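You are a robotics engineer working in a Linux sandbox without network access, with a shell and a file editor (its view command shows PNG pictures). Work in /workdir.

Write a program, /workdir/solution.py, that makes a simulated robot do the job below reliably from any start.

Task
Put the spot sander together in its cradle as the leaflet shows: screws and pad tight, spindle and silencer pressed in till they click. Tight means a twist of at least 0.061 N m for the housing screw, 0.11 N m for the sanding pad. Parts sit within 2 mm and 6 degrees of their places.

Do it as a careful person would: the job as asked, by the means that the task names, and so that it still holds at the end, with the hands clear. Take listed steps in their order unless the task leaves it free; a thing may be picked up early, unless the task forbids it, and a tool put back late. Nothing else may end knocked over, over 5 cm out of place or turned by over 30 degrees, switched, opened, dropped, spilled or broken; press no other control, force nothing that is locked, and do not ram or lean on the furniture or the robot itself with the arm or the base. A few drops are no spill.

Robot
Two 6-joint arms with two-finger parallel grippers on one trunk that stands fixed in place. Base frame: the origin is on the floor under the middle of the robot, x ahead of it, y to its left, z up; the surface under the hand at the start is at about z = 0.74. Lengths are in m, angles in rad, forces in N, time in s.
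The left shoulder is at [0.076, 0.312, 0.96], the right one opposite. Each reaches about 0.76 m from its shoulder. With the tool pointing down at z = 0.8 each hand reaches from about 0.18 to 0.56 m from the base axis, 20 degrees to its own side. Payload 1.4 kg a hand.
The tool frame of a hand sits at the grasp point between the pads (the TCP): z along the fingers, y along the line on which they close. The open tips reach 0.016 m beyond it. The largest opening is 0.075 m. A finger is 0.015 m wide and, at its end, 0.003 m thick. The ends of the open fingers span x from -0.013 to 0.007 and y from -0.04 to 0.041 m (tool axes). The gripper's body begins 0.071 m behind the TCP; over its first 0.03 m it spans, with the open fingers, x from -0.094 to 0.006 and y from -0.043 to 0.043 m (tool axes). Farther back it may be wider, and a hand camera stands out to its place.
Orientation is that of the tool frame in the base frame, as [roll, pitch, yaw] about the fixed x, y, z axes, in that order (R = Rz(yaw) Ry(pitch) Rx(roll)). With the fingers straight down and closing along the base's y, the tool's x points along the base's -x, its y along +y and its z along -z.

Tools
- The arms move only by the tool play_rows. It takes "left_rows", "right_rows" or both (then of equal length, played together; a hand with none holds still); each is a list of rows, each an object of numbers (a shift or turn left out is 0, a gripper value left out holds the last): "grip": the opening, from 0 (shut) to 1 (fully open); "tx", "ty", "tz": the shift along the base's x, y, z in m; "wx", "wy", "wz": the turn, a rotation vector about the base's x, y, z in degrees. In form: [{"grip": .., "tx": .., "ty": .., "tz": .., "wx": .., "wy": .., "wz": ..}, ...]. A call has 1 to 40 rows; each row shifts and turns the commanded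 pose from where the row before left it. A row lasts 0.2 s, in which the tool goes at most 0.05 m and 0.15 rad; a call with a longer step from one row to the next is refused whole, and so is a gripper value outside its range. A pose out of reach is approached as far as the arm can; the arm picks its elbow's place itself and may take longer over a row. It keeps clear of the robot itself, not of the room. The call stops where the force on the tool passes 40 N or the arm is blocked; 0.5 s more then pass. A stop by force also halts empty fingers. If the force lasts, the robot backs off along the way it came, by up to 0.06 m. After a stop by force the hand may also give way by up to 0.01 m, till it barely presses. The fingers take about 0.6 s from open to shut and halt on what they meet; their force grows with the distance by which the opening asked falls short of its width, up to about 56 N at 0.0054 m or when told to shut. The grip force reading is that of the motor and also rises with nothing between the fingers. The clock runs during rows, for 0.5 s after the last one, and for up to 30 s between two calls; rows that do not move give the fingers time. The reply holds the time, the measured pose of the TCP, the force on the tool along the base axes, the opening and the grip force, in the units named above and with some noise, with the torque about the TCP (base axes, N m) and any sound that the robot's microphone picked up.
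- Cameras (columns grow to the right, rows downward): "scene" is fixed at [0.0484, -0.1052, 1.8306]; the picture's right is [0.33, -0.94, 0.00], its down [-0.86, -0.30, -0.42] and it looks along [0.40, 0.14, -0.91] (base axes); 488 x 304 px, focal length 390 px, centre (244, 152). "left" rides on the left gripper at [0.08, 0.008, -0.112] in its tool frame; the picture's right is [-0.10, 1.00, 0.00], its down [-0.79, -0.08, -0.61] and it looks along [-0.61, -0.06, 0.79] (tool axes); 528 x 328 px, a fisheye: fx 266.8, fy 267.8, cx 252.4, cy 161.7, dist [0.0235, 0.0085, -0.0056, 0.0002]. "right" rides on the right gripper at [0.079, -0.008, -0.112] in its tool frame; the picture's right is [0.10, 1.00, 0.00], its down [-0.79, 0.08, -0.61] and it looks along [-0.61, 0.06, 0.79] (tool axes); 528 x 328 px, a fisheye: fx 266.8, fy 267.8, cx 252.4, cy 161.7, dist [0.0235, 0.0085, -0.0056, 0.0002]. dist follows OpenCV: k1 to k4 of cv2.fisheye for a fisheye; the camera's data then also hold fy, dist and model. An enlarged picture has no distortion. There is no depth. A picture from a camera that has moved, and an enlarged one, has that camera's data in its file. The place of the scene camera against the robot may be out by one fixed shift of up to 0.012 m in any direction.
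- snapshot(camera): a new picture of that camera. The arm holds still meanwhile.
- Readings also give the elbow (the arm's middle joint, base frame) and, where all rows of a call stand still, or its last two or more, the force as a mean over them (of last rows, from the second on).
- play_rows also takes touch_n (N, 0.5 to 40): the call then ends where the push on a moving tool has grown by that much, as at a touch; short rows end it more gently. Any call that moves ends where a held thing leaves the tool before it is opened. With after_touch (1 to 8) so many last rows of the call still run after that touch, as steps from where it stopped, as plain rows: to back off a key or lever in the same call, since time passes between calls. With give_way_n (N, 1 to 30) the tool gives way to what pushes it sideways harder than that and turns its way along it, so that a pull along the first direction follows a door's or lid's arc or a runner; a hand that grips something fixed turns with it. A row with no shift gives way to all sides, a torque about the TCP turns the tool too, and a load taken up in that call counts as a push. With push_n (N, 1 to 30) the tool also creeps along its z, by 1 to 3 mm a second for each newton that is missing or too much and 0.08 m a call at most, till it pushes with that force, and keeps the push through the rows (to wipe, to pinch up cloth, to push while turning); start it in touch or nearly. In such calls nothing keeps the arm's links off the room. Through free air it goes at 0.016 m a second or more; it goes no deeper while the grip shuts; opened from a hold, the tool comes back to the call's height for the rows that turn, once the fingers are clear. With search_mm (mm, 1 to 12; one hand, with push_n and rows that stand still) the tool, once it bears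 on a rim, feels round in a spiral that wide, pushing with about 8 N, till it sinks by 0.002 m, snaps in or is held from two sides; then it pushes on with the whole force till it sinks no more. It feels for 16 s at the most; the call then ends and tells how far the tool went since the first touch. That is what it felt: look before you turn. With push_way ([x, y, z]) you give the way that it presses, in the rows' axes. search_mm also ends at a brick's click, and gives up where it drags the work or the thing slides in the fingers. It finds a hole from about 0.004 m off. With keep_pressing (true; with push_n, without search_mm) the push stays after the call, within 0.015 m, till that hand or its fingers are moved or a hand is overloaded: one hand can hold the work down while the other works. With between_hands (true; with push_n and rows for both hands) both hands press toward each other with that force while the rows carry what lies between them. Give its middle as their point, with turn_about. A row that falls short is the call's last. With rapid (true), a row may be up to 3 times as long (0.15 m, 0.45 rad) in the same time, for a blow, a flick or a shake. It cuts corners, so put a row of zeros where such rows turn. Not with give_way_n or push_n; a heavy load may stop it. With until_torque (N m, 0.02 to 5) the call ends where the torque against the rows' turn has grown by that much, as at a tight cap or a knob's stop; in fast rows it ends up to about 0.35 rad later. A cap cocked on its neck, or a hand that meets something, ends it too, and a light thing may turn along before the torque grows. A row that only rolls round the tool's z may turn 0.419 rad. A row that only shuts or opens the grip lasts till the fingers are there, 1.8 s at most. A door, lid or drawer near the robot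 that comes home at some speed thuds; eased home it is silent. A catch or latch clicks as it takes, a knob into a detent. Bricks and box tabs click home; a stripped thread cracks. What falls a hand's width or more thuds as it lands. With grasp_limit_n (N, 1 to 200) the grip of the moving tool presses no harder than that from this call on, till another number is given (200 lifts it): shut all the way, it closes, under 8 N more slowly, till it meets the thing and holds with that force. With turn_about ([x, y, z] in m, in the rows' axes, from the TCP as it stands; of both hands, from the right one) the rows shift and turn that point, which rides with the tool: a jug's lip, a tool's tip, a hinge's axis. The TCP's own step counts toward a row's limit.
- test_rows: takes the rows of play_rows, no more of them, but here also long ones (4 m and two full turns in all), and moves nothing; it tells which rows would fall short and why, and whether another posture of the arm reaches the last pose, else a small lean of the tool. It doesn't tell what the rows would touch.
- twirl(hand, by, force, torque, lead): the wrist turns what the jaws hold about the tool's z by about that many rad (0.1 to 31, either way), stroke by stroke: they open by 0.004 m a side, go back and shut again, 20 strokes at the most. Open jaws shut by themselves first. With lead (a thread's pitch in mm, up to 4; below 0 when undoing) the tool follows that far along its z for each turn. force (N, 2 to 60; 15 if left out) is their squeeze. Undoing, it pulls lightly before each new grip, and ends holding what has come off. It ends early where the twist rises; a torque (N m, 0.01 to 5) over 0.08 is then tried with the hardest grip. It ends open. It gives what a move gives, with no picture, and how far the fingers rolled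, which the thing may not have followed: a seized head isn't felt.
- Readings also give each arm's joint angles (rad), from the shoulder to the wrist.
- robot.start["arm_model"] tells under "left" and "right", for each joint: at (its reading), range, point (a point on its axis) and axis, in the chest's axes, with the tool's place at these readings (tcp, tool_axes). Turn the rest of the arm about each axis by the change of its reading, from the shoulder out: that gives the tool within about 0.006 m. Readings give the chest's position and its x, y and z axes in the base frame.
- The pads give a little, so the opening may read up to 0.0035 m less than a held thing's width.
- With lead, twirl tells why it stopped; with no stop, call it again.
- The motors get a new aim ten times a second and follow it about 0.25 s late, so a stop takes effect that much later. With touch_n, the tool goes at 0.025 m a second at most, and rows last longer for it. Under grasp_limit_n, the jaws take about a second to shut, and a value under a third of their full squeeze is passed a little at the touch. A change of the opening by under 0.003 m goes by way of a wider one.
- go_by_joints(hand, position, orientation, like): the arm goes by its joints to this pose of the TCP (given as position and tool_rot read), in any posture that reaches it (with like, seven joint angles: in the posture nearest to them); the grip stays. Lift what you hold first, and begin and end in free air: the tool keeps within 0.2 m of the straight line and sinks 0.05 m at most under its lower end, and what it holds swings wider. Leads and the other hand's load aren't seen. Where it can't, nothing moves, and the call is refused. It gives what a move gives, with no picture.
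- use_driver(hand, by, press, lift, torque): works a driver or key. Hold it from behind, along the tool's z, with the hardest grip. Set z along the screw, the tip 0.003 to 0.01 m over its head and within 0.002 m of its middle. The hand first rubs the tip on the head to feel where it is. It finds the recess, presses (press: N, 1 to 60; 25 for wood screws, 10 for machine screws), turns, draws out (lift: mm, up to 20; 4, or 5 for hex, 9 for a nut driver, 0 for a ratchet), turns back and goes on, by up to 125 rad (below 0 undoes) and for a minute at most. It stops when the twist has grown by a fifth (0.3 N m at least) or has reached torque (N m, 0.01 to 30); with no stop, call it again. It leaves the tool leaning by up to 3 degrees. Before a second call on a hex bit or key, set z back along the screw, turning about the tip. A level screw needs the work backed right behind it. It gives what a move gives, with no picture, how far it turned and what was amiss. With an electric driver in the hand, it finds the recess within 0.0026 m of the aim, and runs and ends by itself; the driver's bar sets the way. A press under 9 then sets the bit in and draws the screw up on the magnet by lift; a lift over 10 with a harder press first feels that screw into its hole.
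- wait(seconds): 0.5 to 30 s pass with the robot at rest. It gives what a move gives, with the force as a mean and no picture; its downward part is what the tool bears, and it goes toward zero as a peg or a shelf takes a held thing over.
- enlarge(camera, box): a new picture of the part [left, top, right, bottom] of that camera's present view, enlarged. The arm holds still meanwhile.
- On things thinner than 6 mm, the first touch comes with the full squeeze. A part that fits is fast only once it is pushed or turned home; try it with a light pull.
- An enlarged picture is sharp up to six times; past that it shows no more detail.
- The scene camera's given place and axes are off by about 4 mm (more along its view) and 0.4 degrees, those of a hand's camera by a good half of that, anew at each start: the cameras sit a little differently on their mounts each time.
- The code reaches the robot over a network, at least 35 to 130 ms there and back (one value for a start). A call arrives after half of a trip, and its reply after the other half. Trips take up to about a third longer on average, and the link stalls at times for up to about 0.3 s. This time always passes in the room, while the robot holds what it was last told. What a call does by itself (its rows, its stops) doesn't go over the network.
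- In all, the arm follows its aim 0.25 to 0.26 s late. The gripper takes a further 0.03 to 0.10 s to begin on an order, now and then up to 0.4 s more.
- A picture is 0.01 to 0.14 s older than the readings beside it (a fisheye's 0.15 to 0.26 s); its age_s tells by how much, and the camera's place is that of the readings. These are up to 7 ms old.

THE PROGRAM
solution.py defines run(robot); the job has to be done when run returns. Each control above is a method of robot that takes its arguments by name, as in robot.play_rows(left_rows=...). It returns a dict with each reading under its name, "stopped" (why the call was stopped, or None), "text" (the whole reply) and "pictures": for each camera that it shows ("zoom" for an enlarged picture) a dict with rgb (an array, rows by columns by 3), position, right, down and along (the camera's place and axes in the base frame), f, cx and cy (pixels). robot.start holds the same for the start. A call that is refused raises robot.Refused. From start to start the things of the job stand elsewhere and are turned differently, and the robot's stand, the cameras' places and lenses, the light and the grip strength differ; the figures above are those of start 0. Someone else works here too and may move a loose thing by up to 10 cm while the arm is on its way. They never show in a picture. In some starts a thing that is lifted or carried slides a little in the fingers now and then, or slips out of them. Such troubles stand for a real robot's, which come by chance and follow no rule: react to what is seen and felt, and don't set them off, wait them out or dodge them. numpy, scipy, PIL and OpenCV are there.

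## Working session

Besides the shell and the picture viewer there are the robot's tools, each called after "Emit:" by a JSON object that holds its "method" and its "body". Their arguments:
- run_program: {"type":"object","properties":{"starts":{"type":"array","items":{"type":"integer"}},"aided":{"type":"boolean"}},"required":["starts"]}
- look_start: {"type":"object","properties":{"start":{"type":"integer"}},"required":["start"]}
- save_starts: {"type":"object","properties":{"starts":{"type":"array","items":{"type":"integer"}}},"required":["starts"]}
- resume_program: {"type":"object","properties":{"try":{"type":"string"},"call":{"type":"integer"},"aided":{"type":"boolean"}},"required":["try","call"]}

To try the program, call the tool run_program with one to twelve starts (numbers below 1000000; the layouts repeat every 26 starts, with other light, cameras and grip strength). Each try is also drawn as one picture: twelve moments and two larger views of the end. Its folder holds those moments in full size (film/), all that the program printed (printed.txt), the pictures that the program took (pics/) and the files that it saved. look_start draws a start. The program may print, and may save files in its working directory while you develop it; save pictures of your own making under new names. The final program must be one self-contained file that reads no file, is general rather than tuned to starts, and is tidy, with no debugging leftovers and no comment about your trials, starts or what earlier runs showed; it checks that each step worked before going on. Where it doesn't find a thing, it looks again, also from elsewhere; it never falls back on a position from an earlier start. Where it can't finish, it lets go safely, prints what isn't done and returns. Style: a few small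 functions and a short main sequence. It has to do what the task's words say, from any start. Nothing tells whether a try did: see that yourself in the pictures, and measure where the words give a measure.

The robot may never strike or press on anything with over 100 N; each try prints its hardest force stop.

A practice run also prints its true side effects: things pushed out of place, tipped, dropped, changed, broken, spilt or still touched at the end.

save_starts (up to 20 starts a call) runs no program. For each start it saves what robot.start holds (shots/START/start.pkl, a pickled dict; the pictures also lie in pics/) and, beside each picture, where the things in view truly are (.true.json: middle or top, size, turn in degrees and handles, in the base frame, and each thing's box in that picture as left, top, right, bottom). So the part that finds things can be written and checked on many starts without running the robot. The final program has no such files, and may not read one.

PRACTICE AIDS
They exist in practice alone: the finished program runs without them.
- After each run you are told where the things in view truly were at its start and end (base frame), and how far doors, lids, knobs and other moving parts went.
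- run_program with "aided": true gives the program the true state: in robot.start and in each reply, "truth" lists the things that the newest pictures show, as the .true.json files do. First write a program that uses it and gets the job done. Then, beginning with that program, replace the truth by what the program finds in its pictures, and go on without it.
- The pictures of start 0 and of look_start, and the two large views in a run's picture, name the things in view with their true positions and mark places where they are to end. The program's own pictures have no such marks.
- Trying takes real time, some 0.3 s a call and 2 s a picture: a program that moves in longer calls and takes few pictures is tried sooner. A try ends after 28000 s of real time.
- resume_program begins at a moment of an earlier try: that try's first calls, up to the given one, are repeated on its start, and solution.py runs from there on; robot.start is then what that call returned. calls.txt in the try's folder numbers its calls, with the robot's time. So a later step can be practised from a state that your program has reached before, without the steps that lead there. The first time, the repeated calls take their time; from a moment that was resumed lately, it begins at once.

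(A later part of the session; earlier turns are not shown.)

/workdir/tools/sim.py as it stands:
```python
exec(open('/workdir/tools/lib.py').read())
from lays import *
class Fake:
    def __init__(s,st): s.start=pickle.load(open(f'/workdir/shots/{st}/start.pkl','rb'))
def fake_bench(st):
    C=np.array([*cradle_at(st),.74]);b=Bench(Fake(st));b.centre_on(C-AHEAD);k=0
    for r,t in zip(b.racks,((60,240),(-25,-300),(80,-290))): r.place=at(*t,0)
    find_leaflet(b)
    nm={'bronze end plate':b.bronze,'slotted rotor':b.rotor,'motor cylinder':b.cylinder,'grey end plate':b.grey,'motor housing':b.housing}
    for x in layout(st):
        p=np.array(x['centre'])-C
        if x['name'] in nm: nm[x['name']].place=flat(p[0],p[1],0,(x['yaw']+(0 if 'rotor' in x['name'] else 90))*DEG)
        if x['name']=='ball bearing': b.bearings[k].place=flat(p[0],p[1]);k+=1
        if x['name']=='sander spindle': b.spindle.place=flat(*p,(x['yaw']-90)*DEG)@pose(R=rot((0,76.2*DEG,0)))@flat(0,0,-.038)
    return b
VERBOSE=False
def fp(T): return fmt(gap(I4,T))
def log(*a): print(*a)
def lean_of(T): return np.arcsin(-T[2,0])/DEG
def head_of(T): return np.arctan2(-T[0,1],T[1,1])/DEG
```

```bash
cd /workdir; cat src/i_steps.py src/j_survey.py src/k_main.py; cat tools/dev.py tools/x9.py tools/mk.sh
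```

```text
# ---------------------------------------------------------------- turning the rotor, the screws and the pad

def turn_rotor(bench, arm):
    """With a vane half in its slot, turns the rotor so that another slot is within reach, or last to its own place."""
    vane, rotor, slots = arm.held, bench.rotor, bench.free_slots(arm.held)
    axis, off = rotor.T[:3, 3], yaw_of(rotor.T) - yaw_of(rotor.goal)

    def worth(turn):
        poses = [rotor.T @ slot @ flat(yaw=a) for slot in slots for a in (0, np.pi)]
        ease = bench.seat_ease(arm, vane, turned(np.array([vane.goal, *poses]), axis, turn) @ inv(arm.in_hand))
        onward = ease[1:].max() if poses else -9 * abs(wrap(off + turn, rotor.period))
        return min(ease[0], 0.2) + min(onward, 0.2) - 0.3 * abs(turn)
    target = off + max(-wrap(off, 36 * DEG) + np.array([-36, 0, 36]) * DEG, key=worth)
    for _ in range(4):
        turn = wrap(target - yaw_of(rotor.T) + yaw_of(rotor.goal))
        log('   rotor off', wrap(yaw_of(rotor.T) - yaw_of(rotor.goal)) / DEG, 'turn', turn / DEG, fp(rotor.T))
        if abs(turn) < (5 if slots else 2) * DEG:
            return
        T = over_seat(arm, vane.seat.stop)
        arm.go(*[turned(T, axis, a) for a in np.linspace(0, turn + 5 * DEG * np.sign(turn), 10)], turned(T, axis, turn))
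        rotor.sits = rotor.sits @ flat(yaw=turn)
        see_both(bench, arm)


def stroke_for(bench, part):
    """The arm that turns a threaded part farthest at one hold, and the tool's poses, clockwise, in the part's frame."""
    ways, obstacles = [], bench.obstacles(part)
    for arm in bench.arms:
        ease = hold_ease(arm, level(part.goal, part.goal[2, 3]) @ part.grasps, part.hold.width, 0.015, obstacles,
                         part.goal[2, 3] + part.hold.low + 3 * MM)
        for lean, row, grasps in zip(LEANS, ease > STROKE_EASE, part.grasps):
            for first in np.nonzero(row & ~np.roll(row, 1))[0] if abs(lean) < 40 * DEG else ():
                grasps_on = np.roll(grasps, -first, 0)[:np.argmin(np.roll(row, -first))][::-1]
                ways.append((min(len(grasps_on), 42) - 14 * abs(lean), arm, grasps_on))
    score, arm, grasps = max(ways, key=lambda way: way[0], default=(0, None, ()))
    if len(grasps) < 6:
        raise Trouble(f'no hand can turn the {part.name}')
    return arm, middle_of(grasps, 42)


STROKE_EASE = -0.6


def middle_of(poses, count):
    return poses[max(len(poses) - count, 0) // 2:][:count]


def stroke_poses(part, grasps):
    """The tool's poses in a stroke. They lie so deep that the fingertips round a screw rest on the housing."""
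    return level(part.T, part.goal[2, 3] - MM) @ grasps


def height_of(bench, arm, part):
    """Measures how high a threaded part still stands."""
    if not check_seat(bench, arm, part) or part.sits is None:
        raise Trouble(f'the {part.name} does not stand in its thread')
    return part.T[2, 3] - part.goal[2, 3]


def has_grip(arm, part, T):
    return abs(arm.width - part.hold.width + 1.2 * MM) < 2 * MM and np.linalg.norm(gap(arm.T, T)[:2]) < 4.5 * MM


def come_onto(bench, arm, part, grasps, force):
    """Looks at a threaded part from the start of a stroke, comes down and grips it; returns its height."""
    width = min(part.hold.width + OPENING, WIDEST)
    for _ in range(3):
        if arm.width < width - 3 * MM:
            arm.grip(width)
        bench.park(bench.other(arm))
        bench.travel(arm, shifted(stroke_poses(part, grasps)[0], 0.026 * UP), width)
        height = height_of(bench, arm, part)
        T = stroke_poses(part, grasps)[0]
        arm.settle(shifted(T, 6 * MM * UP), 0.012, 2.2 * MM, 3)
        arm.go(shifted(T, 3 * MM * UP), T)
        arm.grip(0, grasp_limit_n=force)
        log('   onto', force, fmt(gap(T, arm.T)), 'w %.1f' % (arm.width * 1e3), 'height %.1f' % (height * 1e3))
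        if has_grip(arm, part, T):
            return height
    raise Trouble(f'the fingers miss the {part.name}')


def turn_so_far(arm, poses):
    return np.argmin([np.linalg.norm(gap(T, arm.T)[3:]) for T in poses]) * HEADINGS[1]


def quick_stroke(arm, part, poses):
    """Turns the gripped part along these poses, goes back over it with open fingers and grips it anew; returns the turn."""
    width = min(part.hold.width + OPENING + 0.004 * (part.shape is PAD), WIDEST)
    forth = [joints(arm.hand, arm.aim), *arm.aims_along(poses)[[*range(4, len(poses) - 1, 4), -1, -1]]]
    back = [arm.aim_for(T) for T in shifted(poses[[*range(len(poses) - 1, 0, -6), 0]], 0.016 * UP)]
    down = arm.drop(poses[0])[-4:]
    forth, back = arm.rows(forth, 0.1, 0.44), arm.rows([forth[-1], *back, *down], 0.1, 0.44)
    stopped = arm.play([*forth, forth[-1], *back, back[-1]], [0] * len(forth) + [width] * (len(back) + 1) + [0], rapid=True)
    miss = gap(arm.T, poses[0])[:3]
    log('   stroke', (len(poses) - 1) * 4, 'miss', miss @ arm.T[:3, :3] * 1e3, 'z %.1f' % (-miss[2] * 1e3), 'w %.1f' % (arm.width * 1e3), stopped[:60])
    along = unit(np.cross(arm.T[:3, 1], UP))
    arm.lead_by(0.4 * arm.change_for(shifted(arm.T, along * (along @ miss))))
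    return turn_so_far(arm, poses) if stopped else (len(poses) - 1) * HEADINGS[1]


def run_down(bench, arm, part, grasps):
    """Turns a threaded part with a light grip until it should be tight; returns its height."""
    thread, ready = part.seat.thread, False
    for _ in range(90):
        if not ready or part.turns_left < 0.1:
            height = come_onto(bench, arm, part, grasps, thread.light)
            part.turns_left = max(part.turns_left, (height - 1.5 * MM) / thread.rest * thread.turns)
            if part.turns_left < 0.1:
                return height
        poses = stroke_poses(part, grasps[:int(part.turns_left * len(HEADINGS)) + 2])
        part.turns_left -= quick_stroke(arm, part, poses) / (2 * np.pi)
        ready = has_grip(arm, part, poses[0]) and not arm.unsure
    raise Trouble(f'the {part.name} does not run down')


def screw_down(bench, part):
    """Runs a threaded part down and turns it on with a hard grip, until its torque has twice stopped the hand at once,
    or the fingers have slid more than a full turn round the seated part."""
    arm, grasps = stroke_for(bench, part)
    log('##### screw down', part.name, arm.hand, len(grasps) * 4, 'lean', lean_of(grasps[0]))
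    thread, stops, slid, height = part.seat.thread, 0, 0, run_down(bench, arm, part, grasps)
    arm.grip(0, grasp_limit_n=thread.hard)
    for _ in range(20):
        poses = stroke_poses(part, grasps[:26])
        stopped = 'torque grew' in arm.move(arm.aims_along(poses)[[*range(1, len(poses)), -1]], until_torque=thread.torque)
        turn = turn_so_far(arm, poses)
        log('   hard', turn / DEG, stopped, 'w %.1f' % (arm.width * 1e3), (arm.T[:3, 3] - poses[int(turn / HEADINGS[1] + .5)][:3, 3]) * 1e3)
        stops, slid = stops + stopped if turn < 30 * DEG else 0, slid + turn * (height < 0.8 * MM)
        if stops == 2 or slid > 9:
            break
        height = come_onto(bench, arm, part, grasps, thread.hard)
    arm.grip(min(part.hold.width + OPENING, WIDEST))
    arm.rise(0.03)
    if stops < 2 and slid < 9 or height_of(bench, arm, part) > 1.5 * MM:
        raise Trouble(f'the {part.name} does not come tight')


# ---------------------------------------------------------------- finding things on the table

CELL = 0.1
CELLS = np.array([(x, y, 0) for x in np.arange(0.28, 0.85, CELL) for y in np.arange(-0.65, 0.66, CELL)])
LOOKOUTS = [(x, y * side, distance, lean) for y in (0.27, 0.08, 0.46) for side in (1, -1)
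            for x, distance, lean in ((0.38, 0.36, -5), (0.63, 0.44, 16))]


def from_above(views, middle, size=1200, pixel=0.6 * MM):
    """Views from one place of a camera, joined into one that looks straight down on the table round the middle."""
    eye = views[0].T[:3, 3]
    T = pose(eye, np.diag([1.0, -1.0, -1.0]))
    cx, cy = (eye - middle)[:2] * [1, -1] / pixel + size / 2
    lens = np.array([[eye[2] / pixel, 0, cx - 0.5], [0, eye[2] / pixel, cy - 0.5], [0, 0, 1]])
    rgb = np.full((size, size, 3), np.median(views[0].rgb, (0, 1)), np.uint8)
    for view in views:
        own = np.array([[view.f, 0, view.centre[0]], [0, view.f, view.centre[1]], [0, 0, 1]])
        cv2.warpPerspective(view.rgb, own @ view.T[:3, :3].T @ T[:3, :3] @ np.linalg.inv(lens), (size, size), rgb,
                            cv2.INTER_LINEAR | cv2.WARP_INVERSE_MAP, cv2.BORDER_TRANSPARENT)
    joined = View(dict(rgb=rgb, f=lens[0, 0], cx=cx, cy=cy), T)
    joined.blockers = views[0].blockers
    return joined


def overview(bench, lookout, calibrated=True):
    """A hand's view of the table from one of the lookouts, and the cells of the table that it shows."""
    x, y, distance, lean = lookout
    arm = bench.arms[y < 0]
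    middle = np.array([x, y, TABLE]) + arm.model.base
    bench.park(bench.other(arm))
    bench.travel(arm, bench.viewpoint(arm, middle, distance, 0, lean * DEG), 0)
    if calibrated:
        with suppress(Trouble):
            bench.sight(arm, radius=0.11, reach=0.015)
    width, height = arm.optics['size']
    views = [arm.enlarge(np.array([arm.optics['cx'] + k * 0.25 * width, 0]), 0.28 * height) for k in (-1, 1, 0)]
    cells = CELLS + TABLE * UP + arm.model.base
    shown = np.any([view.inside(view.pixels(cells), -60) for view in views], 0) & (np.abs(cells - middle).max(1) < 0.36)
    return from_above(views, middle), cells[shown]


def spot(view, group, rests, period, cells, slack=1, count=4):
    """The best few fits of a group that lies, in one of its rests, somewhere in these cells.
    A disc is not looked for edge-on, since any straight edge would then do."""
    shape, eye, guesses, blockers = group[0][0], view.T[:3, 3], [], view.blockers
    view.blockers = []
    for rest in rests:
        middle = carry(rest, shape.middle)
        middle[2] = max(middle[2], 0.8 * carry(rest, shape.high * UP)[2])
        for turn in np.arange(0, 360, 12) * DEG if rest[2, 2] < 0.99 else (0,):
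            for cell in cells:
                T, p = flat(*cell[:2], 0, turn) @ shifted(rest, -middle * [1, 1, 0]), np.array([*cell[:2], middle[2]])
                if shape.high[2] > shape.high[0] or unit(eye - p) @ T[:3, 2] > 0.45:
                    score, shift = best_shifts(view, group, T, 0.55 * CELL * view.f / carry(inv(view.T), p)[2])[0]
                    ray = view.rays(view.pixels(p) + shift)
                    moved = eye + ray * (p[2] - eye[2]) / ray[2]
                    guesses.append((score, moved, shifted(T, moved - p)))
    view.blockers, fits, taken = blockers, [], []
    for _, p, T in sorted(guesses, key=lambda guess: -guess[0]):
        if len(fits) < count and sum(np.linalg.norm(p - other) < 0.02 for other in taken) < 1 + (T[2, 2] < 0.99) + (count > 4):
            found = search(view, group, T, doubt((10, 10, 3 * slack), (slack, slack, 8)), 0.006, period, 0.6)
            view.blockers, shown = [], found.count
            shown /= max(len(view.edges(group, found.T, -1e9)), 1)
            view.blockers = blockers
            fits.append((found.match * min(shown + 0.3, 1), found.T if count > 4 else resting(found.T, T)))
            taken.append(p)
    return fits


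def find_cradle(bench):
    """Puts the bench frame on the cradle, as the scene camera shows it or else a hand's."""
    def scene():
        picture = bench.robot.start['pictures']['scene']
        view = View(picture)
        half = min(0.3 * view.f / np.linalg.norm(AHEAD - view.T[:3, 3]), view.size.min() / 2)
        middle = np.clip(view.pixels(AHEAD), half, view.size - half)
        view = View(bench.robot.enlarge(camera='scene', box=np.r_[middle - half, middle + half].tolist())['pictures']['zoom'])
        view.T = shifted(view.T, -AHEAD)
        cells = CELLS + TABLE * UP - AHEAD
        return view, cells[view.inside(view.pixels(cells), 0)]
    group = [(thing.shape, thing.T) for thing in bench.sander()]
    for lookout in (None, *LOOKOUTS[4:8]):
        view, cells = overview(bench, lookout, False) if lookout else scene()
        match, T = max(spot(view, group, [np.eye(4)], 0, cells, 4 if lookout else 1), key=lambda found: found[0], default=(0, None))
        log('cradle', match, fp(T))
        if match > 0.42:
            return bench.centre_on(T[:3, 3])
    raise Trouble('the cradle is not to be seen')


def find_leaflet(bench):
    """Places the leaflet, a white A3 sheet that leans back behind the cradle, where the scene picture shows its rim best."""
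    view = View(bench.robot.start['pictures']['scene'])
    view.T = shifted(view.T, bench.arms[0].model.base)
    white = view.tone.min(2)

    def rim(inset):
        corners = np.array([(1, 1), (1, -1), (-1, -1), (-1, 1)]) * (np.array([0.1485, 0.21]) - inset) + [0.1485, 0]
        up, across = np.vstack(np.linspace(corners, np.roll(corners, 1, 0), 16, endpoint=False)).T
        return np.c_[up * np.sin(30 * DEG), across, up * np.cos(30 * DEG)]
    best = np.array([0.2, 0, 0])
    for reach, steps in (((0.15, 0.3, 0.42), (25, 49, 17)), ((0.012, 0.012, 0.05), (9, 9, 9))):
        places = best + np.stack(np.meshgrid(*map(np.linspace, np.negative(reach), reach, steps)), -1).reshape(-1, 3)
        poses = np.array([flat(x, y, 0, yaw) for x, y, yaw in places])
        inner, outer = (view.pixels(carry(poses, rim(inset))) for inset in (0.007, -0.007))
        step = np.clip(view.sample(white, inner) - view.sample(white, outer), -0.4, 0.4) * view.inside(outer, 0)
        best = places[step.mean(1).argmax()]
    bench.leaflet.place = flat(*best[:2], 0, best[2])
    log('leaflet', step.mean(1).max(), fp(bench.leaflet.T))


def is_free(bench, thing, T):
    """Whether a thing could lie at T without reaching into another."""
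    middle = thing.shape.middle
    core = [(*(middle[:2] + polar(0.5 * thing.shape.high[0], a)), z, 0) for a in range(0, 360, 60) for z in (middle[2], 3 * MM)]
    return clearance(T[None], np.array(core), bench.obstacles(thing))[0] > 0


def askew(part):
    """The ways in which a fallen part may lie on other things, or lean on them."""
    radius, middle = part.shape.high[0] / MM, part.shape.middle[2] / MM
    return [shifted(rest, height * UP) for rest in part.rests for height in (0.015, 0.042, 0.07)] + [
        lying(tilt, middle, radius * np.sin(tilt * DEG) + middle * np.cos(tilt * DEG) + 3) for tilt in range(15, 91, 15)]


def survey(bench, things, near=None):
    """Finds these racks and loose parts, from one lookout after another, the nearest to a given point first."""
    lookouts, sightings = LOOKOUTS, []
    if near is not None:
        lookouts = sorted(lookouts, key=lambda lookout: np.hypot(*(near - bench.arms[0].model.base)[:2] - lookout[:2]))
    for thing in things:
        thing.place = None
    for k, lookout in enumerate(lookouts):
        view, cells = overview(bench, lookout)
        view.blockers = view.blockers + [(shape, T, 1.5 * MM) for shape, T in bench.obstacles()]
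        for thing in {thing.shape: thing for thing in things if thing.place is None}.values():
            group = thing.group + [(part.shape, part.rack.pose) for part in bench.standing_in(thing)[1:]]
            sightings += [(match, thing.shape, T) for match, T in spot(view, group, thing.rests, thing.period, cells)]
            if near is not None and max(sighting[0] for sighting in [(0,), *sightings]) < 0.7:
                found = spot(view, group, askew(thing), thing.period, cells, 8, 10)
                sightings += [(match - 0.04, thing.shape, T) for match, T in found if match > 0.6]
        for match, shape, T in sorted(sightings, key=lambda sighting: -sighting[0]):
            thing = next((thing for thing in things if thing.shape is shape and thing.place is None), None)
            if thing and match > (0.62 if k < 3 else 0.5 if k < len(lookouts) - 1 else 0.42) and is_free(bench, thing, T):
                thing.place = T
                log('   found', k, thing.name, match, fp(T))
        missing = [thing.name for thing in things if thing.place is None]
        if not missing:
            return
    raise Trouble('not to be seen: ' + ', '.join(missing))


# ---------------------------------------------------------------- the job

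TRIES = 8


def get_ready(bench):
    """Learns where the hands truly are, and finds everything."""
    find_cradle(bench)
    find_leaflet(bench)
    for arm in bench.arms:
        bench.park(arm)
        arm.find_fingers()
    for arm in bench.arms:
        calibrate(bench, arm, [(0, 15, 0.33)], 0.13, 0.06)
    survey(bench, bench.racks + tuple(part for part in bench.parts if part.hold and not part.rack))
    for arm in bench.arms:
        calibrate(bench, arm, [(-35, 20, 0.22), (35, 20, 0.22)], 0.09, 0.02)
    choose_twin(bench, *bench.bearings)


def calibrate(bench, arm, views, radius, reach):
    bench.park(bench.other(arm))
    for offset, lean, distance in views:
        bench.travel(arm, bench.viewpoint(arm, 0.03 * UP, distance, offset * DEG, lean * DEG))
        bench.sight(arm, radius=radius, reach=reach)


def look_from(bench, part, T):
    """Brings the nearer hand to where it sees a part that stands at T; returns that arm."""
    p = carry(T, part.shape.middle)
    arm = max(bench.arms, key=lambda arm: -abs(arm.bearing(p)))
    bench.park(bench.other(arm))
    bench.travel(arm, bench.viewpoint(arm, p, 0.2), WIDEST)
    return arm


def recover(bench, part):
    """After a mishap: takes the hands clear, lays a loose part down for a new hold, or finds out where the part has got to."""
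    arm = bench.busy
    near = arm.T[:3, 3] * [1, 1, 0]
    if not arm.held:
        arm.grip(min(part.hold.width + OPENING, WIDEST))
    arm.rise(0.025 + (part.seat.depth if arm.held else hover(part)), 0.008)
    if arm.held:
        return None if part.home else set_down(bench, arm)
    if part.sits is not None or np.hypot(*near[:2] - part.goal[:2, 3]) < 0.06:
        if check_seat(bench, look_from(bench, part, part.goal), part):
            return
    if part.home:
        part.rack = part.home
        if bench.locate(look_from(bench, part, part.T), part, 0.015):
            return
    part.rack = None
    survey(bench, [part], near)


def persist(bench, part, step):
    """Does a step on a part until the step tells that it has worked."""
    trouble = None
    for _ in range(TRIES):
        try:
            if trouble:
                recover(bench, part)
            trouble = None
            if step():
                return
        except Trouble as found:
            trouble = found
            log('TROUBLE', trouble)
    raise trouble or Trouble(f'the {part.name} does not sit in its seat')


def mount(bench, part):
    def step():
        if part.sits is None:
            put_in(bench, next((arm for arm in bench.arms if arm.held), None) or fetch(bench, part))
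        return part.sits is not None
    persist(bench, part, step)


def tighten(bench, part):
    def step():
        mount(bench, part)
        screw_down(bench, part)
        return True
    persist(bench, part, step)


def clear_hands(bench):
    for arm in bench.arms:
        with suppress(Trouble):
            if arm.held:
                arm.rise(arm.held.seat.depth + 0.02)
                set_down(bench, arm)
        with suppress(Trouble):
            arm.rise(0.03)
            bench.park(arm)


def steps_of(bench):
    """The leaflet's steps, each with its name."""
    steps = [('finding the parts', partial(get_ready, bench))]
    steps += [(f'fitting the {part.name}', partial(mount, bench, part)) for part in bench.parts[1:-3]]
    steps += [('tightening a screw', partial(tighten, bench, screw)) for screw in bench.screws]
    steps += [(f'fitting the {part.name}', partial(mount, bench, part)) for part in bench.parts[-3:]]
    return steps + [('tightening the pad', partial(tighten, bench, bench.pad))]


def run(robot):
    bench = Bench(robot)
    steps = steps_of(bench)
    try:
        while steps:
            steps[0][1]()
            steps.pop(0)
    except Trouble as trouble:
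        print(f'Stopped, as {trouble}. Not done:', '; '.join(name for name, _ in steps))
    clear_hands(bench)


# ---- development only
import pickle,time,os,base64,zlib,traceback
np.set_printoptions(precision=2,suppress=True,linewidth=200)
DATA=[];I4=np.eye(4);VERBOSE=False
LOG=open('log.txt','w');T0=time.time()
class Rec:
    n=0;truth={};last=None;t=0
    def __init__(s,r): s.r=r;s.start=r.start;s.Refused=r.Refused;s.see(r.start)
    def see(s,r):
        if r.get('truth'): Rec.truth=r['truth']
        Rec.t=r.get('time_s',Rec.t)
    def __getattr__(s,k):
        f=getattr(s.r,k)
        def g(**kw):
            if time.time()-T0>LIMIT: raise TimeoutError('watchdog')
            r=f(**kw);Rec.n+=1;s.see(r);Rec.last=r
            t=r.get('text','')
            odd=[l for l in t.split('\n') if l and not l.startswith(('stops so far','time_s','left_','right_','left joints allow','right joints allow','chest','truth','{','['))]
            if k not in('enlarge','snapshot') and odd: log('  !',' | '.join(odd)[:420])
            return r
        return g
def log(*a): LOG.write(f'{Rec.n} '+' '.join(str(round(float(x),2)) if isinstance(x,(float,np.floating)) else str(x) for x in a)+'\n');LOG.flush()
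def fmt(d): return '['+' '.join('%.1f'%x for x in np.r_[d[:3]/MM,d[3:]/DEG])+']'
def fp(T): return fmt(gap(I4,T))
def draw(view,items,name):
    im=view.rgb.copy()
    for group,T in items:
        s=view.edges(group,T)
        if len(s)<1: continue
        uv,n,sg=view.project(s,T);o,c=view.nearest_edges(uv,n,sg,2)
        for p,oo in zip(uv,o): cv2.circle(im,(int(p[0]*16),int(p[1]*16)),12,(0,255,0) if abs(oo)<1 else (255,0,255),-1,cv2.LINE_AA,4)
    cv2.putText(im,f'{Rec.n} {name}',(3,14),0,.5,(255,255,0),1)
    cv2.imwrite(f'o{Rec.n:04d}_{name}.jpg',im[...,::-1],[1,88])
_search=search
def search(view,group,T,*a,**k):
    f=_search(view,group,T,*a,**k)
    if getattr(view,'quiet',0): return f
    name=next((n for n,v in globals().items() if v is group[0][0]),'fingers')
    draw(view,[(group,f.T)],name)
    if f.match<.6 or VERBOSE: log('   see',name,f.match,f.count,fmt(gap(T,f.T)))
    return f
def origin(robot):
    if not robot.start.get('truth'): return None
    o=max((x['centre'] for x in robot.start['truth'] if x['name']=='housing screw'),key=lambda c:c[1])
    return np.array([o[0]+.025,o[1]+.2,.74])
def truths(b,*names):
    if getattr(b,'C',None) is None: return
    for x in Rec.truth:
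        p=(np.array(x['centre'])-b.C)*1e3
        if np.hypot(*p[:2])<80 and any(n.split()[-1] in x['name'] for n in names): log('   TRUE',x['name'],p.round(),x['yaw'],x['tilt'])
TRUE_NAMES={'bronze plate':'bronze end plate','rotor':'slotted rotor','cylinder':'motor cylinder','grey plate':'grey end plate','housing':'motor housing','first bearing':'ball bearing','second bearing':'ball bearing','spindle':'sander spindle'}
def errors(b,tr):
    o=[]
    for p in b.parts:
        if p.name in TRUE_NAMES and p.T is not None:
            c=carry(p.T,p.shape.middle);xs=[x for x in tr if x['name']==TRUE_NAMES[p.name]]
            if not xs: o.append(f'{p.name[:5]} notruth');continue
            x=min(xs,key=lambda x:np.linalg.norm((x['centre']-b.C-c)[:2]));d=(x['centre']-b.C-c)*1e3
            a=wrap((x['yaw']+(0 if p is b.rotor else 90))*DEG-yaw_of(p.T),p.period)/DEG if p.period else wrap((x['yaw']-90)*DEG-np.arctan2(p.T[1,2],p.T[0,2]))/DEG if p is b.spindle else 0
            o.append(f'{p.name[:5]} {d[0]:.0f},{d[1]:.0f},{a:.0f}')
    for r,t in zip(b.racks,((60,240),(-25,-300),(80,-290))):
        if r.T is not None: d=t-r.T[:2,3]*1e3;o.append(f'{r.name[:4]}R {d[0]:.0f},{d[1]:.0f},{yaw_of(r.T)/DEG:.0f}')
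    log('ERRORS',' | '.join(o))
def save(b,name,k):
    th=b.fixtures+b.parts;ix=lambda t:next(i for i,x in enumerate(th) if x is t);rk=lambda r:r and (ix(r.thing),r.pose)
    st=dict(C=b.C,n=Rec.n,k=k,busy=b.arms.index(b.busy),arms=[{**{k:v for k,v in a.__dict__.items() if k not in('robot','model','held')},'model':a.model.__dict__,'held':ix(a.held) if a.held else None} for a in b.arms],things=[dict(place=p.place,sits=p.sits,pose=p.seat.pose if p in b.parts else None,rack=rk(p.rack)) for p in th])
    pickle.dump(st,open(f's_{Rec.n:04d}_{k:02d}_{name}.pkl','wb'));log('== saved',k,name,'real',round(time.time()-T0),'sim',Rec.t)
def restore(robot):
    st=pickle.loads(zlib.decompress(base64.b64decode(STATE)));init=Arm.__init__
    def bare(s,robot,hand,base): s.robot=robot;s.hand=hand;s.model=Calibration(hand,base)
    Arm.__init__=bare;b=Bench(robot);Arm.__init__=init;b.C=st['C'];Rec.n=st['n'];th=b.fixtures+b.parts;b.busy=b.arms[st['busy']]
    for a,d in zip(b.arms,st['arms']):
        a.model.__dict__.update(d.pop('model'));a.__dict__.update(d)
        if a.held is not None: a.held=th[a.held]
    for p,d in zip(th,st['things']):
        p.place,p.sits,p.rack=d['place'],d['sits'],d['rack'] and Rack(th[d['rack'][0]],d['rack'][1])
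        if d['pose'] is not None: p.seat=p.seat._replace(pose=d['pose'])
    return b,st['k']+1
STATE=None;LAST=99;LIMIT=4500
def before(b,k): pass
def skip(st,k): return False
GO_ON=True
def trace(): return ' | '.join(l.strip() for l in traceback.format_exc().split('\n') if l.startswith('  File') or l[:1].strip())[-420:]
def job(robot):
    if STATE: b,first=restore(robot)
    else: b,first=Bench(robot),0;b.C=origin(robot)
    steps=steps_of(b)
    for k in range(first,min(len(steps),LAST+1)):
        if skip(start_no(robot),k): continue
        try:
            log('=====',k,steps[k][0]);before(b,k);steps[k][1]()
            if k==0 and b.C is not None: errors(b,robot.start['truth'])
            if k: truths(b,steps[k][0])
            save(b,steps[k][0].split()[-1],k)
        except TimeoutError: raise
        except Exception as t:
            log('FAILED',k,t,'' if isinstance(t,Trouble) else trace());print('failed:',k,t)
            if k<5 or k in (10,12,19,21) or not GO_ON: break
            clear_hands(b)
    clear_hands(b)
_from_above=from_above
def from_above(*a,**k):
    v=_from_above(*a,**k);cv2.imwrite(f'top{Rec.n:04d}.png',v.rgb[...,::-1]);DATA.append(('top',Rec.n,v.T.copy(),v.f,v.centre,a[1]));v.quiet=True
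    return v
def lean_of(T): return np.arcsin(-T[2,0])/DEG
def head_of(T): return np.arctan2(-T[0,1],T[1,1])/DEG
def start_no(robot): return int(os.getcwd().split('start')[-1].split('_')[0])
def guarded(f):
    def run(robot):
        robot=Rec(robot)
        try: f(robot)
        except Exception: log(trace())
        log('END real',round(time.time()-T0),'cpu',round(time.process_time()),'sim',Rec.t);pickle.dump(DATA,open('data.pkl','wb'))
    return run
_correct=Calibration.correct
def correct(s,q,camera,seen,known,cov):
    DATA.append(('learn',s.hand,Rec.n,q.copy(),s.lash.copy(),camera.copy(),seen.T,seen.cov,seen.match,known.copy(),cov,s.x.copy()))
    return _correct(s,q,camera,seen,known,cov)
Calibration.correct=correct
run=guarded(job)
TRIES=5;LIMIT=6000
def before(b,k):
    global TRIES,VERBOSE
    if k>=21: TRIES=3;VERBOSE=True
#!/bin/bash
cd /workdir; cat src/[a-y]_*.py tools/dev.py "$@" > solution.py; python3 -c "compile(open('solution.py').read(),'s','exec')"
```

```bash
cd /workdir; grep -h "  !" runs/024_start*/log.txt | sed -e 's/^[0-9]* *//' -e 's/[0-9][0-9.]*/N/g' | cut -c1-260 | sort | uniq -c | sort -rn | head -30; cat tools/ed.py; cat tools/an19.py; cat tools/ld.py
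```

```text
     67 ! stopped in row N (left hand): the torque grew by the amount asked; the commanded pose is now the measured one
     27 ! stopped in row N (right hand): the torque grew by the amount asked; the commanded pose is now the measured one
     24 ! left hand out of reach, approached as far as the arm can: row N (row N: the arm would meet the robot's body; short by N m and N rad)
     20 ! right hand out of reach, approached as far as the arm can: row N (row N: the arm would meet the robot's body; short by N m and N rad)
     18 ! heard: snap
     16 ! left hand out of reach, approached as far as the arm can: row N (row N: joint N at its end (N is at the shoulder); short by N m and N rad)
     12 ! stopped in row N (left hand): the held thing left the tool; the commanded pose is now the measured one
      7 ! stopped in row N (right hand): the held thing left the tool; the commanded pose is now the measured one
      7 ! right hand out of reach, approached as far as the arm can: row N (row N: joint N at its end (N is at the shoulder); short by N m and N rad)
      7 ! left hand out of reach, approached as far as the arm can: row N (row N: the arm would meet the robot's body; short by N m and N rad) | the left upper arm leant on something, up to N N
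      6 ! stopped in row N (left hand): the arm was blocked (hand on something outside); the commanded pose is now the measured one
      4 ! left hand out of reach, approached as far as the arm can: row N (row N: joint N at its end (N is at the shoulder); short by N m and N rad) | stopped in row N (left hand): the arm was blocked (hand on something outside); the commanded pose is now the measured
      2 ! stopped in row N (left hand): the force on the tool passed its limit at N N (the readings are from after the stop); the commanded pose is now the measured one
      2 ! right hand out of reach, approached as far as the arm can: row N (row N: the arm can't take that pose from this posture; short by N m and N rad)
      2 ! left hand out of reach, approached as far as the arm can: row N (row N: joint N at its end (N is at the shoulder); short by N m and N rad) | the left upper arm leant on something, up to N N
      1 ! the left forearm leant on something, up to N N | stopped in row N (left hand): the arm was blocked (forearm on something outside); the commanded pose is now the measured one
def sub(f,a,b):
    f='/workdir/'+(f if '/' in f else next('src/'+x for x in __import__('os').listdir('/workdir/src') if x.startswith(f+'_')))
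    s=open(f).read(); assert s.count(a)==1,(f,a,s.count(a)); open(f,'w').write(s.replace(a,b))
def span(f,a,b,new):
    f='/workdir/'+(f if '/' in f else next('src/'+x for x in __import__('os').listdir('/workdir/src') if x.startswith(f+'_')))
    s=open(f).read(); assert s.count(a)==1,(f,a,s.count(a)); i=s.index(a); j=s.index(b,i+1) if b else len(s); open(f,'w').write(s[:i]+new+s[j:])
import re,glob,sys,numpy as np
for f in sorted(glob.glob(f'/workdir/runs/{sys.argv[1]}_*/log.txt')):
    t=open(f).read();Y={}
    for blk in re.split(r'===== ',t)[1:]:
        k=int(blk.split()[0])
        for n,p,y in re.findall(r'TRUE (housing screw|sanding pad|sander spindle) \[(.*?)\] (\S+)',blk):
            p=[float(x) for x in p.split()];i='pad' if 'pad' in n else 'spi' if 'spin' in n else 's1' if p[1]>0 else 's2' if p[0]<0 else 's3'
            Y.setdefault(i,[]).append((k,int(p[2]),int(float(y))))
    o=[]
    for i in('s1','s2','s3','pad'):
        if i in Y: a,b=Y[i][0],Y[i][-1];o.append(f'{i} {a[2]}->{b[2]} d={(a[2]-b[2]+180)%360-180}')
    print(f.split('start')[1].split('/')[0],' | '.join(o),Y.get('spi'))
exec(open('/workdir/tools/sim.py').read())
import glob
def load(run,k):
    st=pickle.load(open(sorted(glob.glob(f'/workdir/runs/{run}/s_*_{k:02d}_*.pkl'))[0],'rb'));n=int(run.split('start')[1])
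    b=Bench(Fake(n));th=b.fixtures+b.parts;b.C=st['C']
    for a,d in zip(b.arms,st['arms']):
        a.model.__dict__.update(d.pop('model'));a.__dict__.update(d)
        if a.held is not None: a.held=th[a.held]
    for p,d in zip(th,st['things']):
        p.place,p.sits,p.rack=d['place'],d['sits'],d['rack'] and Rack(th[d['rack'][0]],d['rack'][1])
        if d['pose'] is not None: p.seat=p.seat._replace(pose=d['pose'])
    return b
```

```bash
cd /workdir; sed -n '/^def doubt/,$p' src/d_vision.py | head -130; cat tools/fake.py
```

```text
def doubt(shift, turn):
    """The covariance of a pose that is known to so many mm and degrees."""
    return np.diag(np.r_[np.broadcast_to(shift, 3) * MM, np.broadcast_to(turn, 3) * DEG] ** 2)


Fit = namedtuple('Fit', 'T cov match count')


def fit(views, group, T, cov, reaches=(8, 5, 3, 2), prior=None):
    """Refines the pose of a group of shapes on the edges in the views. match is the share of edges found.

    A seventh unknown, the group's size, keeps a small thing's distance from being trusted too much.
    """
    prior, stiffness = T if prior is None else prior, block_diag(np.linalg.inv(cov), 1)
    H, hits = stiffness, np.zeros(0)
    size = max((shape.high - shape.low)[:2].min() for shape, _ in group)
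    for k, reach in enumerate(reaches):
        if k in (0, len(reaches) - 2):
            seen = [(view, view.edges(group, T)) for view in views]
            seen = [(view, samples) for view, samples in seen if len(samples) > 3]
        if not seen:
            break
        rows, offsets, clarity = [], [], []
        for view, samples in seen:
            uv, normal, signed = view.project(samples, T)
            offset, clear = view.nearest_edges(uv, normal, signed, reach)
            X = carry(T, samples[:, 0])
            p = carry(inv(view.T), X)
            pull = np.c_[normal, -(normal * p[:, :2]).sum(1) / p[:, 2]] * view.f / p[:, 2:] @ view.T[:3, :3].T
            rows.append(np.c_[pull, np.cross(X - T[:3, 3], pull)])
            offsets.append(offset)
            clarity.append(clear)
        J, offset, clarity = np.vstack(rows), np.concatenate(offsets), np.concatenate(clarity)
        J = np.c_[J, J[:, :3] @ (T[:3, 3] - views[0].T[:3, 3]) * SIZE_NOISE / size]
        d, home = np.zeros(7), np.r_[gap(T, prior), 0]
        for width in (1.0, 0.6, 0.4, 0.35):
            w = clarity / (1 + ((offset - J @ d) / (width * reach)) ** 2) ** 2 / EDGE_NOISE ** 2
            H = J.T @ (J * w[:, None]) + stiffness
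            d = np.linalg.solve(H, J.T @ (w * offset) + stiffness @ home)
        hits = np.exp(-0.5 * (offset - J @ d) ** 2) * np.minimum(clarity * 2, 1)
        T = nudged(T, d[:6])
    return Fit(T, np.linalg.inv(H)[:6, :6], hits.sum() / max(len(hits), 12), len(hits))


EDGE_NOISE, SIZE_NOISE = 1.5, 0.12 * MM


def best_turn(view, group, T, period):
    """T turned about its own z to where the group's holes, slots and marks show best."""
    def score(turned):
        samples = marks[~view.blocked(carry(turned, marks[:, 0]), view.blockers)]
        if len(samples) == 0:
            return 0
        offset, clarity = view.nearest_edges(*view.project(samples, turned), 4)
        return (clarity * np.exp(-0.5 * (offset / 2.5) ** 2)).sum() / (len(samples) + 0.2 * len(marks))
    shape = group[0][0]
    marks = np.stack([shape.points, shape.tangents, shape.dark], 1)
    marks = marks[shape.dark.any(1) & (np.hypot(*shape.points[:, :2].T) > 7.5 * MM)]
    return max((T @ flat(yaw=a) for a in np.arange(0, period, 1.5 * DEG)), key=score)


def search(view, group, T, cov, reach, period=0, enough=0.8):
    """The best fit of a group within reach (m) of T, at any turn if it has a period."""
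    best, plain = None, view
    if group[0][0] is VANE:
        view = view.by_redness()
    for _, shift in best_shifts(view, group, T, reach * view.f / np.linalg.norm(T[:3, 3] - view.T[:3, 3]), 6):
        start = pose(swung(view, T, shift)[:3, 3], T[:3, :3])
        found = fit([view], group, start, cov, (12, 8, 5, 3, 2), T)
        for _ in range(2 if period else 0):
            found = fit([view], group, best_turn(view, group, found.T, period), cov, (8, 5, 3, 2))
        if best is None or found.match > best.match:
            best = found
        if best.match > enough:
            break
    return best if view is plain else best._replace(T=fit([plain], group, best.T, doubt(0.3, 0.3), (3, 2)).T)
# offline smoke test: perfect arm, oracle vision.  usage: fake.py START [fault ...]
exec(open('/workdir/tools/sim.py').read())
import os,traceback,copy
ST=int(sys.argv[1]);FAULTS=dict(a.split('=') for a in sys.argv[2:]);os.makedirs('/tmp/fk',exist_ok=True);os.chdir('/tmp/fk')
W=fake_bench(ST);C=np.array([*cradle_at(ST),.74]);rng=np.random.default_rng(ST)
for p in W.parts+W.fixtures: p.true=p.T.copy();p.on=p is W.head
def seats_of(p):
    m=W.bronze if p is W.rotor else W.rotor if p.shape is VANE else W.housing if p.shape in(SCREW,SPINDLE) else W.spindle if p is W.pad else W.head
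    if p.shape is VANE: return [m.true@s for s in SLOTS]
    if p.shape is SCREW: return [m.true@s.seat.pose for s in W.screws]
    if p.shape is BEARING: return [W.head.true@at(0,0,35)]+[W.grey.true@at(0,0,3)]*W.grey.on
    return [m.true@p.seat.pose]
def seat_near(p,T,r=1.2*MM): return next((S for S in sorted(seats_of(p),key=lambda S:np.linalg.norm((S-T)[:3,3])) if np.hypot(*(S-T)[:2,3])<r and T[2,3]<S[2,3]+p.seat.depth+MM),None)
class R:
    class Refused(Exception): pass
    def __init__(s):
        s.start=W.robot.start;s.t=0;s.h={}
        for a in W.arms: s.h[a.hand]=dict(aim=a.aim.copy(),T=a.aim.copy(),w=.075,held=None,mount=a.mount,opt=a.optics,count=0)
    def reply(s,stopped=None,text=''):
        r=dict(stopped=stopped,text=text,time_s=round(s.t,1))
        for k,h in s.h.items(): r|={k+'_position':h['T'][:3,3],k+'_tool_rot':Rotation.from_matrix(h['T'][:3,:3]).as_euler('xyz'),k+'_grip_width':h['w']}
        return r
    def drop(s,h,lost=False):
        p,h['held']=h['held'],None;S=None if lost else seat_near(p,p.true,2*MM)
        if S is not None:
            z=S[2,3] if not p.seat.thread else p.true[2,3] if p.on else S[2,3]+p.seat.thread.rest
            p.true=flat(*S[:2,3],z,yaw_of(S) if p.period and p is not W.rotor else yaw_of(p.true));p.on=True
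        elif p.home and not lost and np.linalg.norm((p.true-p.home.thing.true@p.home.pose)[:3,3])<.004: pass
        else:
            xy=p.true[:2,3]+(np.array([0,.13]) if np.hypot(*p.true[:2,3])<.1 else 0);r=p.rests[-1] if lost else p.rests[0]
            p.true=flat(*xy,0,yaw_of(p.true@inv(r)))@shifted(r,-r[:3,3]*[1,1,0]);p.on=False;print('   [world] on table',p.name,fp(p.true))
    def play_rows(s,left_rows=None,right_rows=None,rapid=False,until_torque=None,grasp_limit_n=None):
        hand='left' if left_rows else 'right';h=s.h[hand];text='';s.t+=.6;assert 0<len(left_rows or right_rows)<=40
        for r in left_rows or right_rows:
            d=np.array([r[k] for k in('tx','ty','tz','wx','wy','wz')])*[1,1,1,DEG,DEG,DEG];s.t+=.2
            if np.linalg.norm(d[:3])>.05*(1+2*rapid) or np.linalg.norm(d[3:])>.15*(1+2*rapid): raise s.Refused(f'long row {d}')
            h['aim']=nudged(h['aim'],d);q=joints(hand,h['aim'])
            if slack(q)<-.25: print('   [world] out of reach',q)
            p=h['held'];T=forward(hand,q-W.arms[hand=='right'].strain(q,UP*(p.weight if p else 0))-Arm.LEAD+rng.normal(size=6)*3e-4)
            if p:
                P=shifted(T,-C)@h['in'];S=seat_near(p,P,(6 if seat_near(p,p.true) is None else 25)*MM);turn=wrap(yaw_of(P)-yaw_of(p.true));h['count']+=1
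                if p.on and p.seat.thread:
                    z=p.true[2,3]+turn/2/np.pi*(.83 if p.shape is SCREW else 1.2)*MM;p.true=flat(*p.true[:2,3],max(z,seat_near(p,p.true)[2,3]),yaw_of(P))
                    if z<p.true[2,3] and until_torque: h['aim']=h['T'];return s.reply('the torque grew by the amount asked')
                elif p.shape is VANE and seat_near(p,p.true,2*MM) is not None and P[2,3]<.064 and abs(turn)>.02:
                    for x in [W.rotor]+[v for v in W.vanes if v.on]: x.true=flat(yaw=turn)@x.true
                    p.true=P
                else:
                    low=(S[2,3]+(p.seat.thread.rest if p.seat.thread else 0) if S is not None else 0 if P[2,2]>.9 else -1)
                    if P[2,3]<low: text='heard: snap' if p.seat.clicks and S is not None else '';T=shifted(T,(low-P[2,3])*UP)
                    if S is not None and P[2,3]<S[2,3]+p.seat.depth-MM: T=shifted(T,(S-P)[:3,3]*[1,1,0])
                    p.true=shifted(T,-C)@h['in']
                    if FAULTS.get(p.name.split()[0])==str(h['count']): del FAULTS[p.name.split()[0]];s.drop(h,True);h['w']=0;h['aim']=h['T']=T;return s.reply('the held thing left the tool')
            h['T']=T
            if 'grip' in r:
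                w=r['grip']*.075
                if p and w>h['w']+MM: s.drop(h)
                if not h['held']:
                    for x in W.parts[1:]:
                        I=inv(shifted(T,-C))@x.true;g=carry(I,x.hold.low*UP)
                        if w<x.hold.width<h['w'] and np.linalg.norm(g-[0,0,.014])<(.012 if x.hold.width>.03 else .007) and not(x.on and not x.seat.thread): h['held'],h['in'],h['count']=x,I,0;h['w']=x.hold.width-MM;break
                    else: h['w']=w
        return s.reply(None,text)
    def enlarge(s,camera,box):
        s.t+=.1
        if camera=='scene': return dict(pictures=dict(zoom=s.start['pictures']['scene']))
        h=s.h[camera];T=h['T']@h['mount'];o=h['opt'];k=528/(box[2]-box[0]);assert box[0]>-1e-6 and box[3]<328.01
        return dict(pictures=dict(zoom=dict(rgb=np.zeros((528,528,3),np.uint8),f=o['f']*k*.9,cx=(o['cx']-box[0])*k,cy=(o['cy']-box[1])*k,position=T[:3,3],right=T[:3,0],down=T[:3,1],along=T[:3,2])))
robot=R()
def oracle(view,group,T,reach,period=0):
    shape=group[0][0]
    if shape in FINGERS.values(): return Fit(T,doubt(.1,.1),.9,99)
    cam=min((shifted(h['T']@h['mount'],-C) for h in robot.h.values()),key=lambda c:np.linalg.norm((c-view.T)[:3,3]));fix=view.T@inv(cam)
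    x=min((x for x in W.parts+W.fixtures if x.shape is shape),key=lambda x:np.linalg.norm((fix@x.true-T)[:3,3]));X=fix@x.true
    if isinstance(x,Part): X=min((X@flat(yaw=a) for a in np.arange(0,6.28,x.period or DEG/2)),key=lambda Y:np.linalg.norm(gap(Y,T)[3:]))
    n=len(view.edges(group,X));ok=np.linalg.norm((X-T)[:3,3])<reach*1.5+.002 and n>8
    if 0<n<25: print('   [world] few edges',x.name,n)
    return Fit(X if ok else T,doubt(.1,.1),.9*ok,n)
def search(view,group,T,cov,reach,period=0,enough=.8): return oracle(view,group,T,reach)
def fit(views,group,T,cov,*a): return oracle(views[0],group,T,.003)
def spot(view,group,rests,period,cells,slack=1,count=4):
    if group[0][0] is CRADLE: return [(.9,pose(C-AHEAD))]
    return [(.9,x.true) for x in W.parts+W.fixtures if x.shape is group[0][0] and not x.on and len(cells) and np.abs(cells-x.true[:3,3])[:,:2].max(1).min()<.06 and any(abs(r[2,2]-x.true[2,2])<.1 and abs(r[2,3]-x.true[2,3])<.003 for r in rests)]
def truths(*a): pass
def log(*a):
    if str(a[0]).startswith(('##','TROU','   rotor','   better','   hard','   resync','   regrip','   clicked')): print(*[round(float(x),2) if isinstance(x,(float,np.floating)) else x for x in a])
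b=Bench(robot)
for k,(name,step) in enumerate(steps_of(b)):
    try: step()
    except Trouble as t: print('STOPPED',k,name,t);break
clear_hands(b);print('sim',round(robot.t),'off:',[p.name for p in W.parts[1:] if not p.on or p.true[2,3]>seat_near(p,p.true)[2,3]+MM/2])
```

```bash
cd /workdir; grep -n -m6 -B3 -A6 "out of reach" runs/024_start16/log.txt | cut -c1-260 | head -60; for s in 0 1 3 5 6 7 11 13 17 18; do echo "s$s: $(grep -c 'out of reach' runs/024_start$s/log.txt) $(grep -m4 'out of reach' runs/024_start$s/log.txt | sed 's/out of reach, approached as far as the arm can//; s/  */ /g' | cut -c1-140 | tr '\n' ';')"; done
```

```text
492-727    width 38.9 in hand err [0.4 0.0 -0.4]
493-729    held [0.69] [0.2 -0.0 -1.3 -0.2 -0.3 0.1]
494-729    seat ease 0.25 heading -36.37 lean 41.74
495:730   ! left hand out of reach, approached as far as the arm can: row 13 (row 13: joint 4 at its end (1 is at the shoulder); short by 0.011 m and 0.0 rad)
496-730    resync [323.9 -186.4 -28.0 -68.9 -34.8 38.5]
497:731   ! left hand out of reach, approached as far as the arm can: row 7 (row 7: the arm would meet the robot's body; short by 0.005 m and 0.017 rad) | the left upper arm leant on something, up to 9 N
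498:732   ! left hand out of reach, approached as far as the arm can: row 1 (row 1: the arm would meet the robot's body; short by 0.02 m and 0.087 rad) | the left upper arm leant on something, up to 5 N
499-732 TROUBLE the left arm does not get there
500:733   ! left hand out of reach, approached as far as the arm can: row 1 (row 1: the arm would meet the robot's body; short by 0.008 m and 0.017 rad) | the left upper arm leant on something, up to 5 N
501:734   ! left hand out of reach, approached as far as the arm can: row 1 (row 1: the arm would meet the robot's body; short by 0.006 m and 0.017 rad) | the left upper arm leant on something, up to 5 N
502:735   ! left hand out of reach, approached as far as the arm can: row 1 (row 1: the arm would meet the robot's body; short by 0.005 m and 0.017 rad) | the left upper arm leant on something, up to 5 N
503-735    better place [(np.float64(0.4010609740187741), np.int64(154)), (np.float64(0.39693558272471485), np.int64(68)), (np.float64(0.395767463770221), np.int64(40)), (np.float64(0.39204325626670644), np.int64(76)), (np.float64(0.3915128878369456), np.int64
504-736   ! left hand out of reach, approached as far as the arm can: row 1 (row 1: the arm would meet the robot's body; short by 0.034 m and 0.0 rad) | the left upper arm leant on something, up to 5 N
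505-736    resync [251.9 31.8 -125.1 -11.7 -7.1 41.0]
506-737   ! left hand out of reach, approached as far as the arm can: row 1 (row 1: joint 4 at its end (1 is at the shoulder); short by 0.003 m and 0.0 rad) | the left upper arm leant on something, up to 6 N
507-738   ! left hand out of reach, approached as far as the arm can: row 3 (row 3: the arm would meet the robot's body; short by 0.022 m and 0.07 rad)
508-738 TROUBLE the left arm does not get there
s0: 0 
s1: 0 
s3: 0 
s5: 20 747 ! right hand : row 11 (row 11: joint 4 at its end (1 is at the shoulder); short by 0.027 m and 0.0 rad);748 ! right hand : row 7 (row 7: the arm would meet the robot's body; short by 0.007 m and 0.017 rad);749 ! right hand : row 1 (row 1: the arm would meet the robot's body; short by 0.027 m and 0.105 rad);750 ! right hand : row 1 (row 1: the arm would meet the robot's body; short by 0.007 m and 0.017 rad);
s6: 1 891 ! right hand : row 1 (row 1: joint 4 at its end (1 is at the shoulder); short by 0.011 m and 0.0 rad);
s7: 26 597 ! right hand : row 1 (row 1: the arm can't take that pose from this posture; short by 0.011 m and 0.0 rad);598 ! right hand : row 1 (row 1: the arm can't take that pose from this posture; short by 0.011 m and 0.0 rad);795 ! left hand : row 7 (row 7: joint 6 at its end (1 is at the shoulder); short by 0.002 m and 0.087 rad) | stopped in row 8 (left hand): t;808 ! left hand : row 6 (row 6: joint 6 at its end (1 is at the shoulder); short by 0.002 m and 0.087 rad) | stopped in row 7 (left hand): t;
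s11: 2 828 ! right hand : row 12 (row 12: joint 4 at its end (1 is at the shoulder); short by 0.004 m and 0.0 rad);829 ! right hand : row 4 (row 4: the arm would meet the robot's body; short by 0.015 m and 0.052 rad);
s13: 2 667 ! left hand : row 12 (row 12: joint 4 at its end (1 is at the shoulder); short by 0.019 m and 0.0 rad);668 ! left hand : row 1 (row 1: joint 4 at its end (1 is at the shoulder); short by 0.01 m and 0.035 rad);
s17: 2 953 ! right hand : row 13 (row 13: joint 4 at its end (1 is at the shoulder); short by 0.006 m and 0.0 rad);954 ! right hand : row 4 (row 4: the arm would meet the robot's body; short by 0.012 m and 0.035 rad);
s18: 2 809 ! right hand : row 13 (row 13: joint 4 at its end (1 is at the shoulder); short by 0.018 m and 0.0 rad);810 ! right hand : row 2 (row 2: joint 4 at its end (1 is at the shoulder); short by 0.019 m and 0.07 rad);
```

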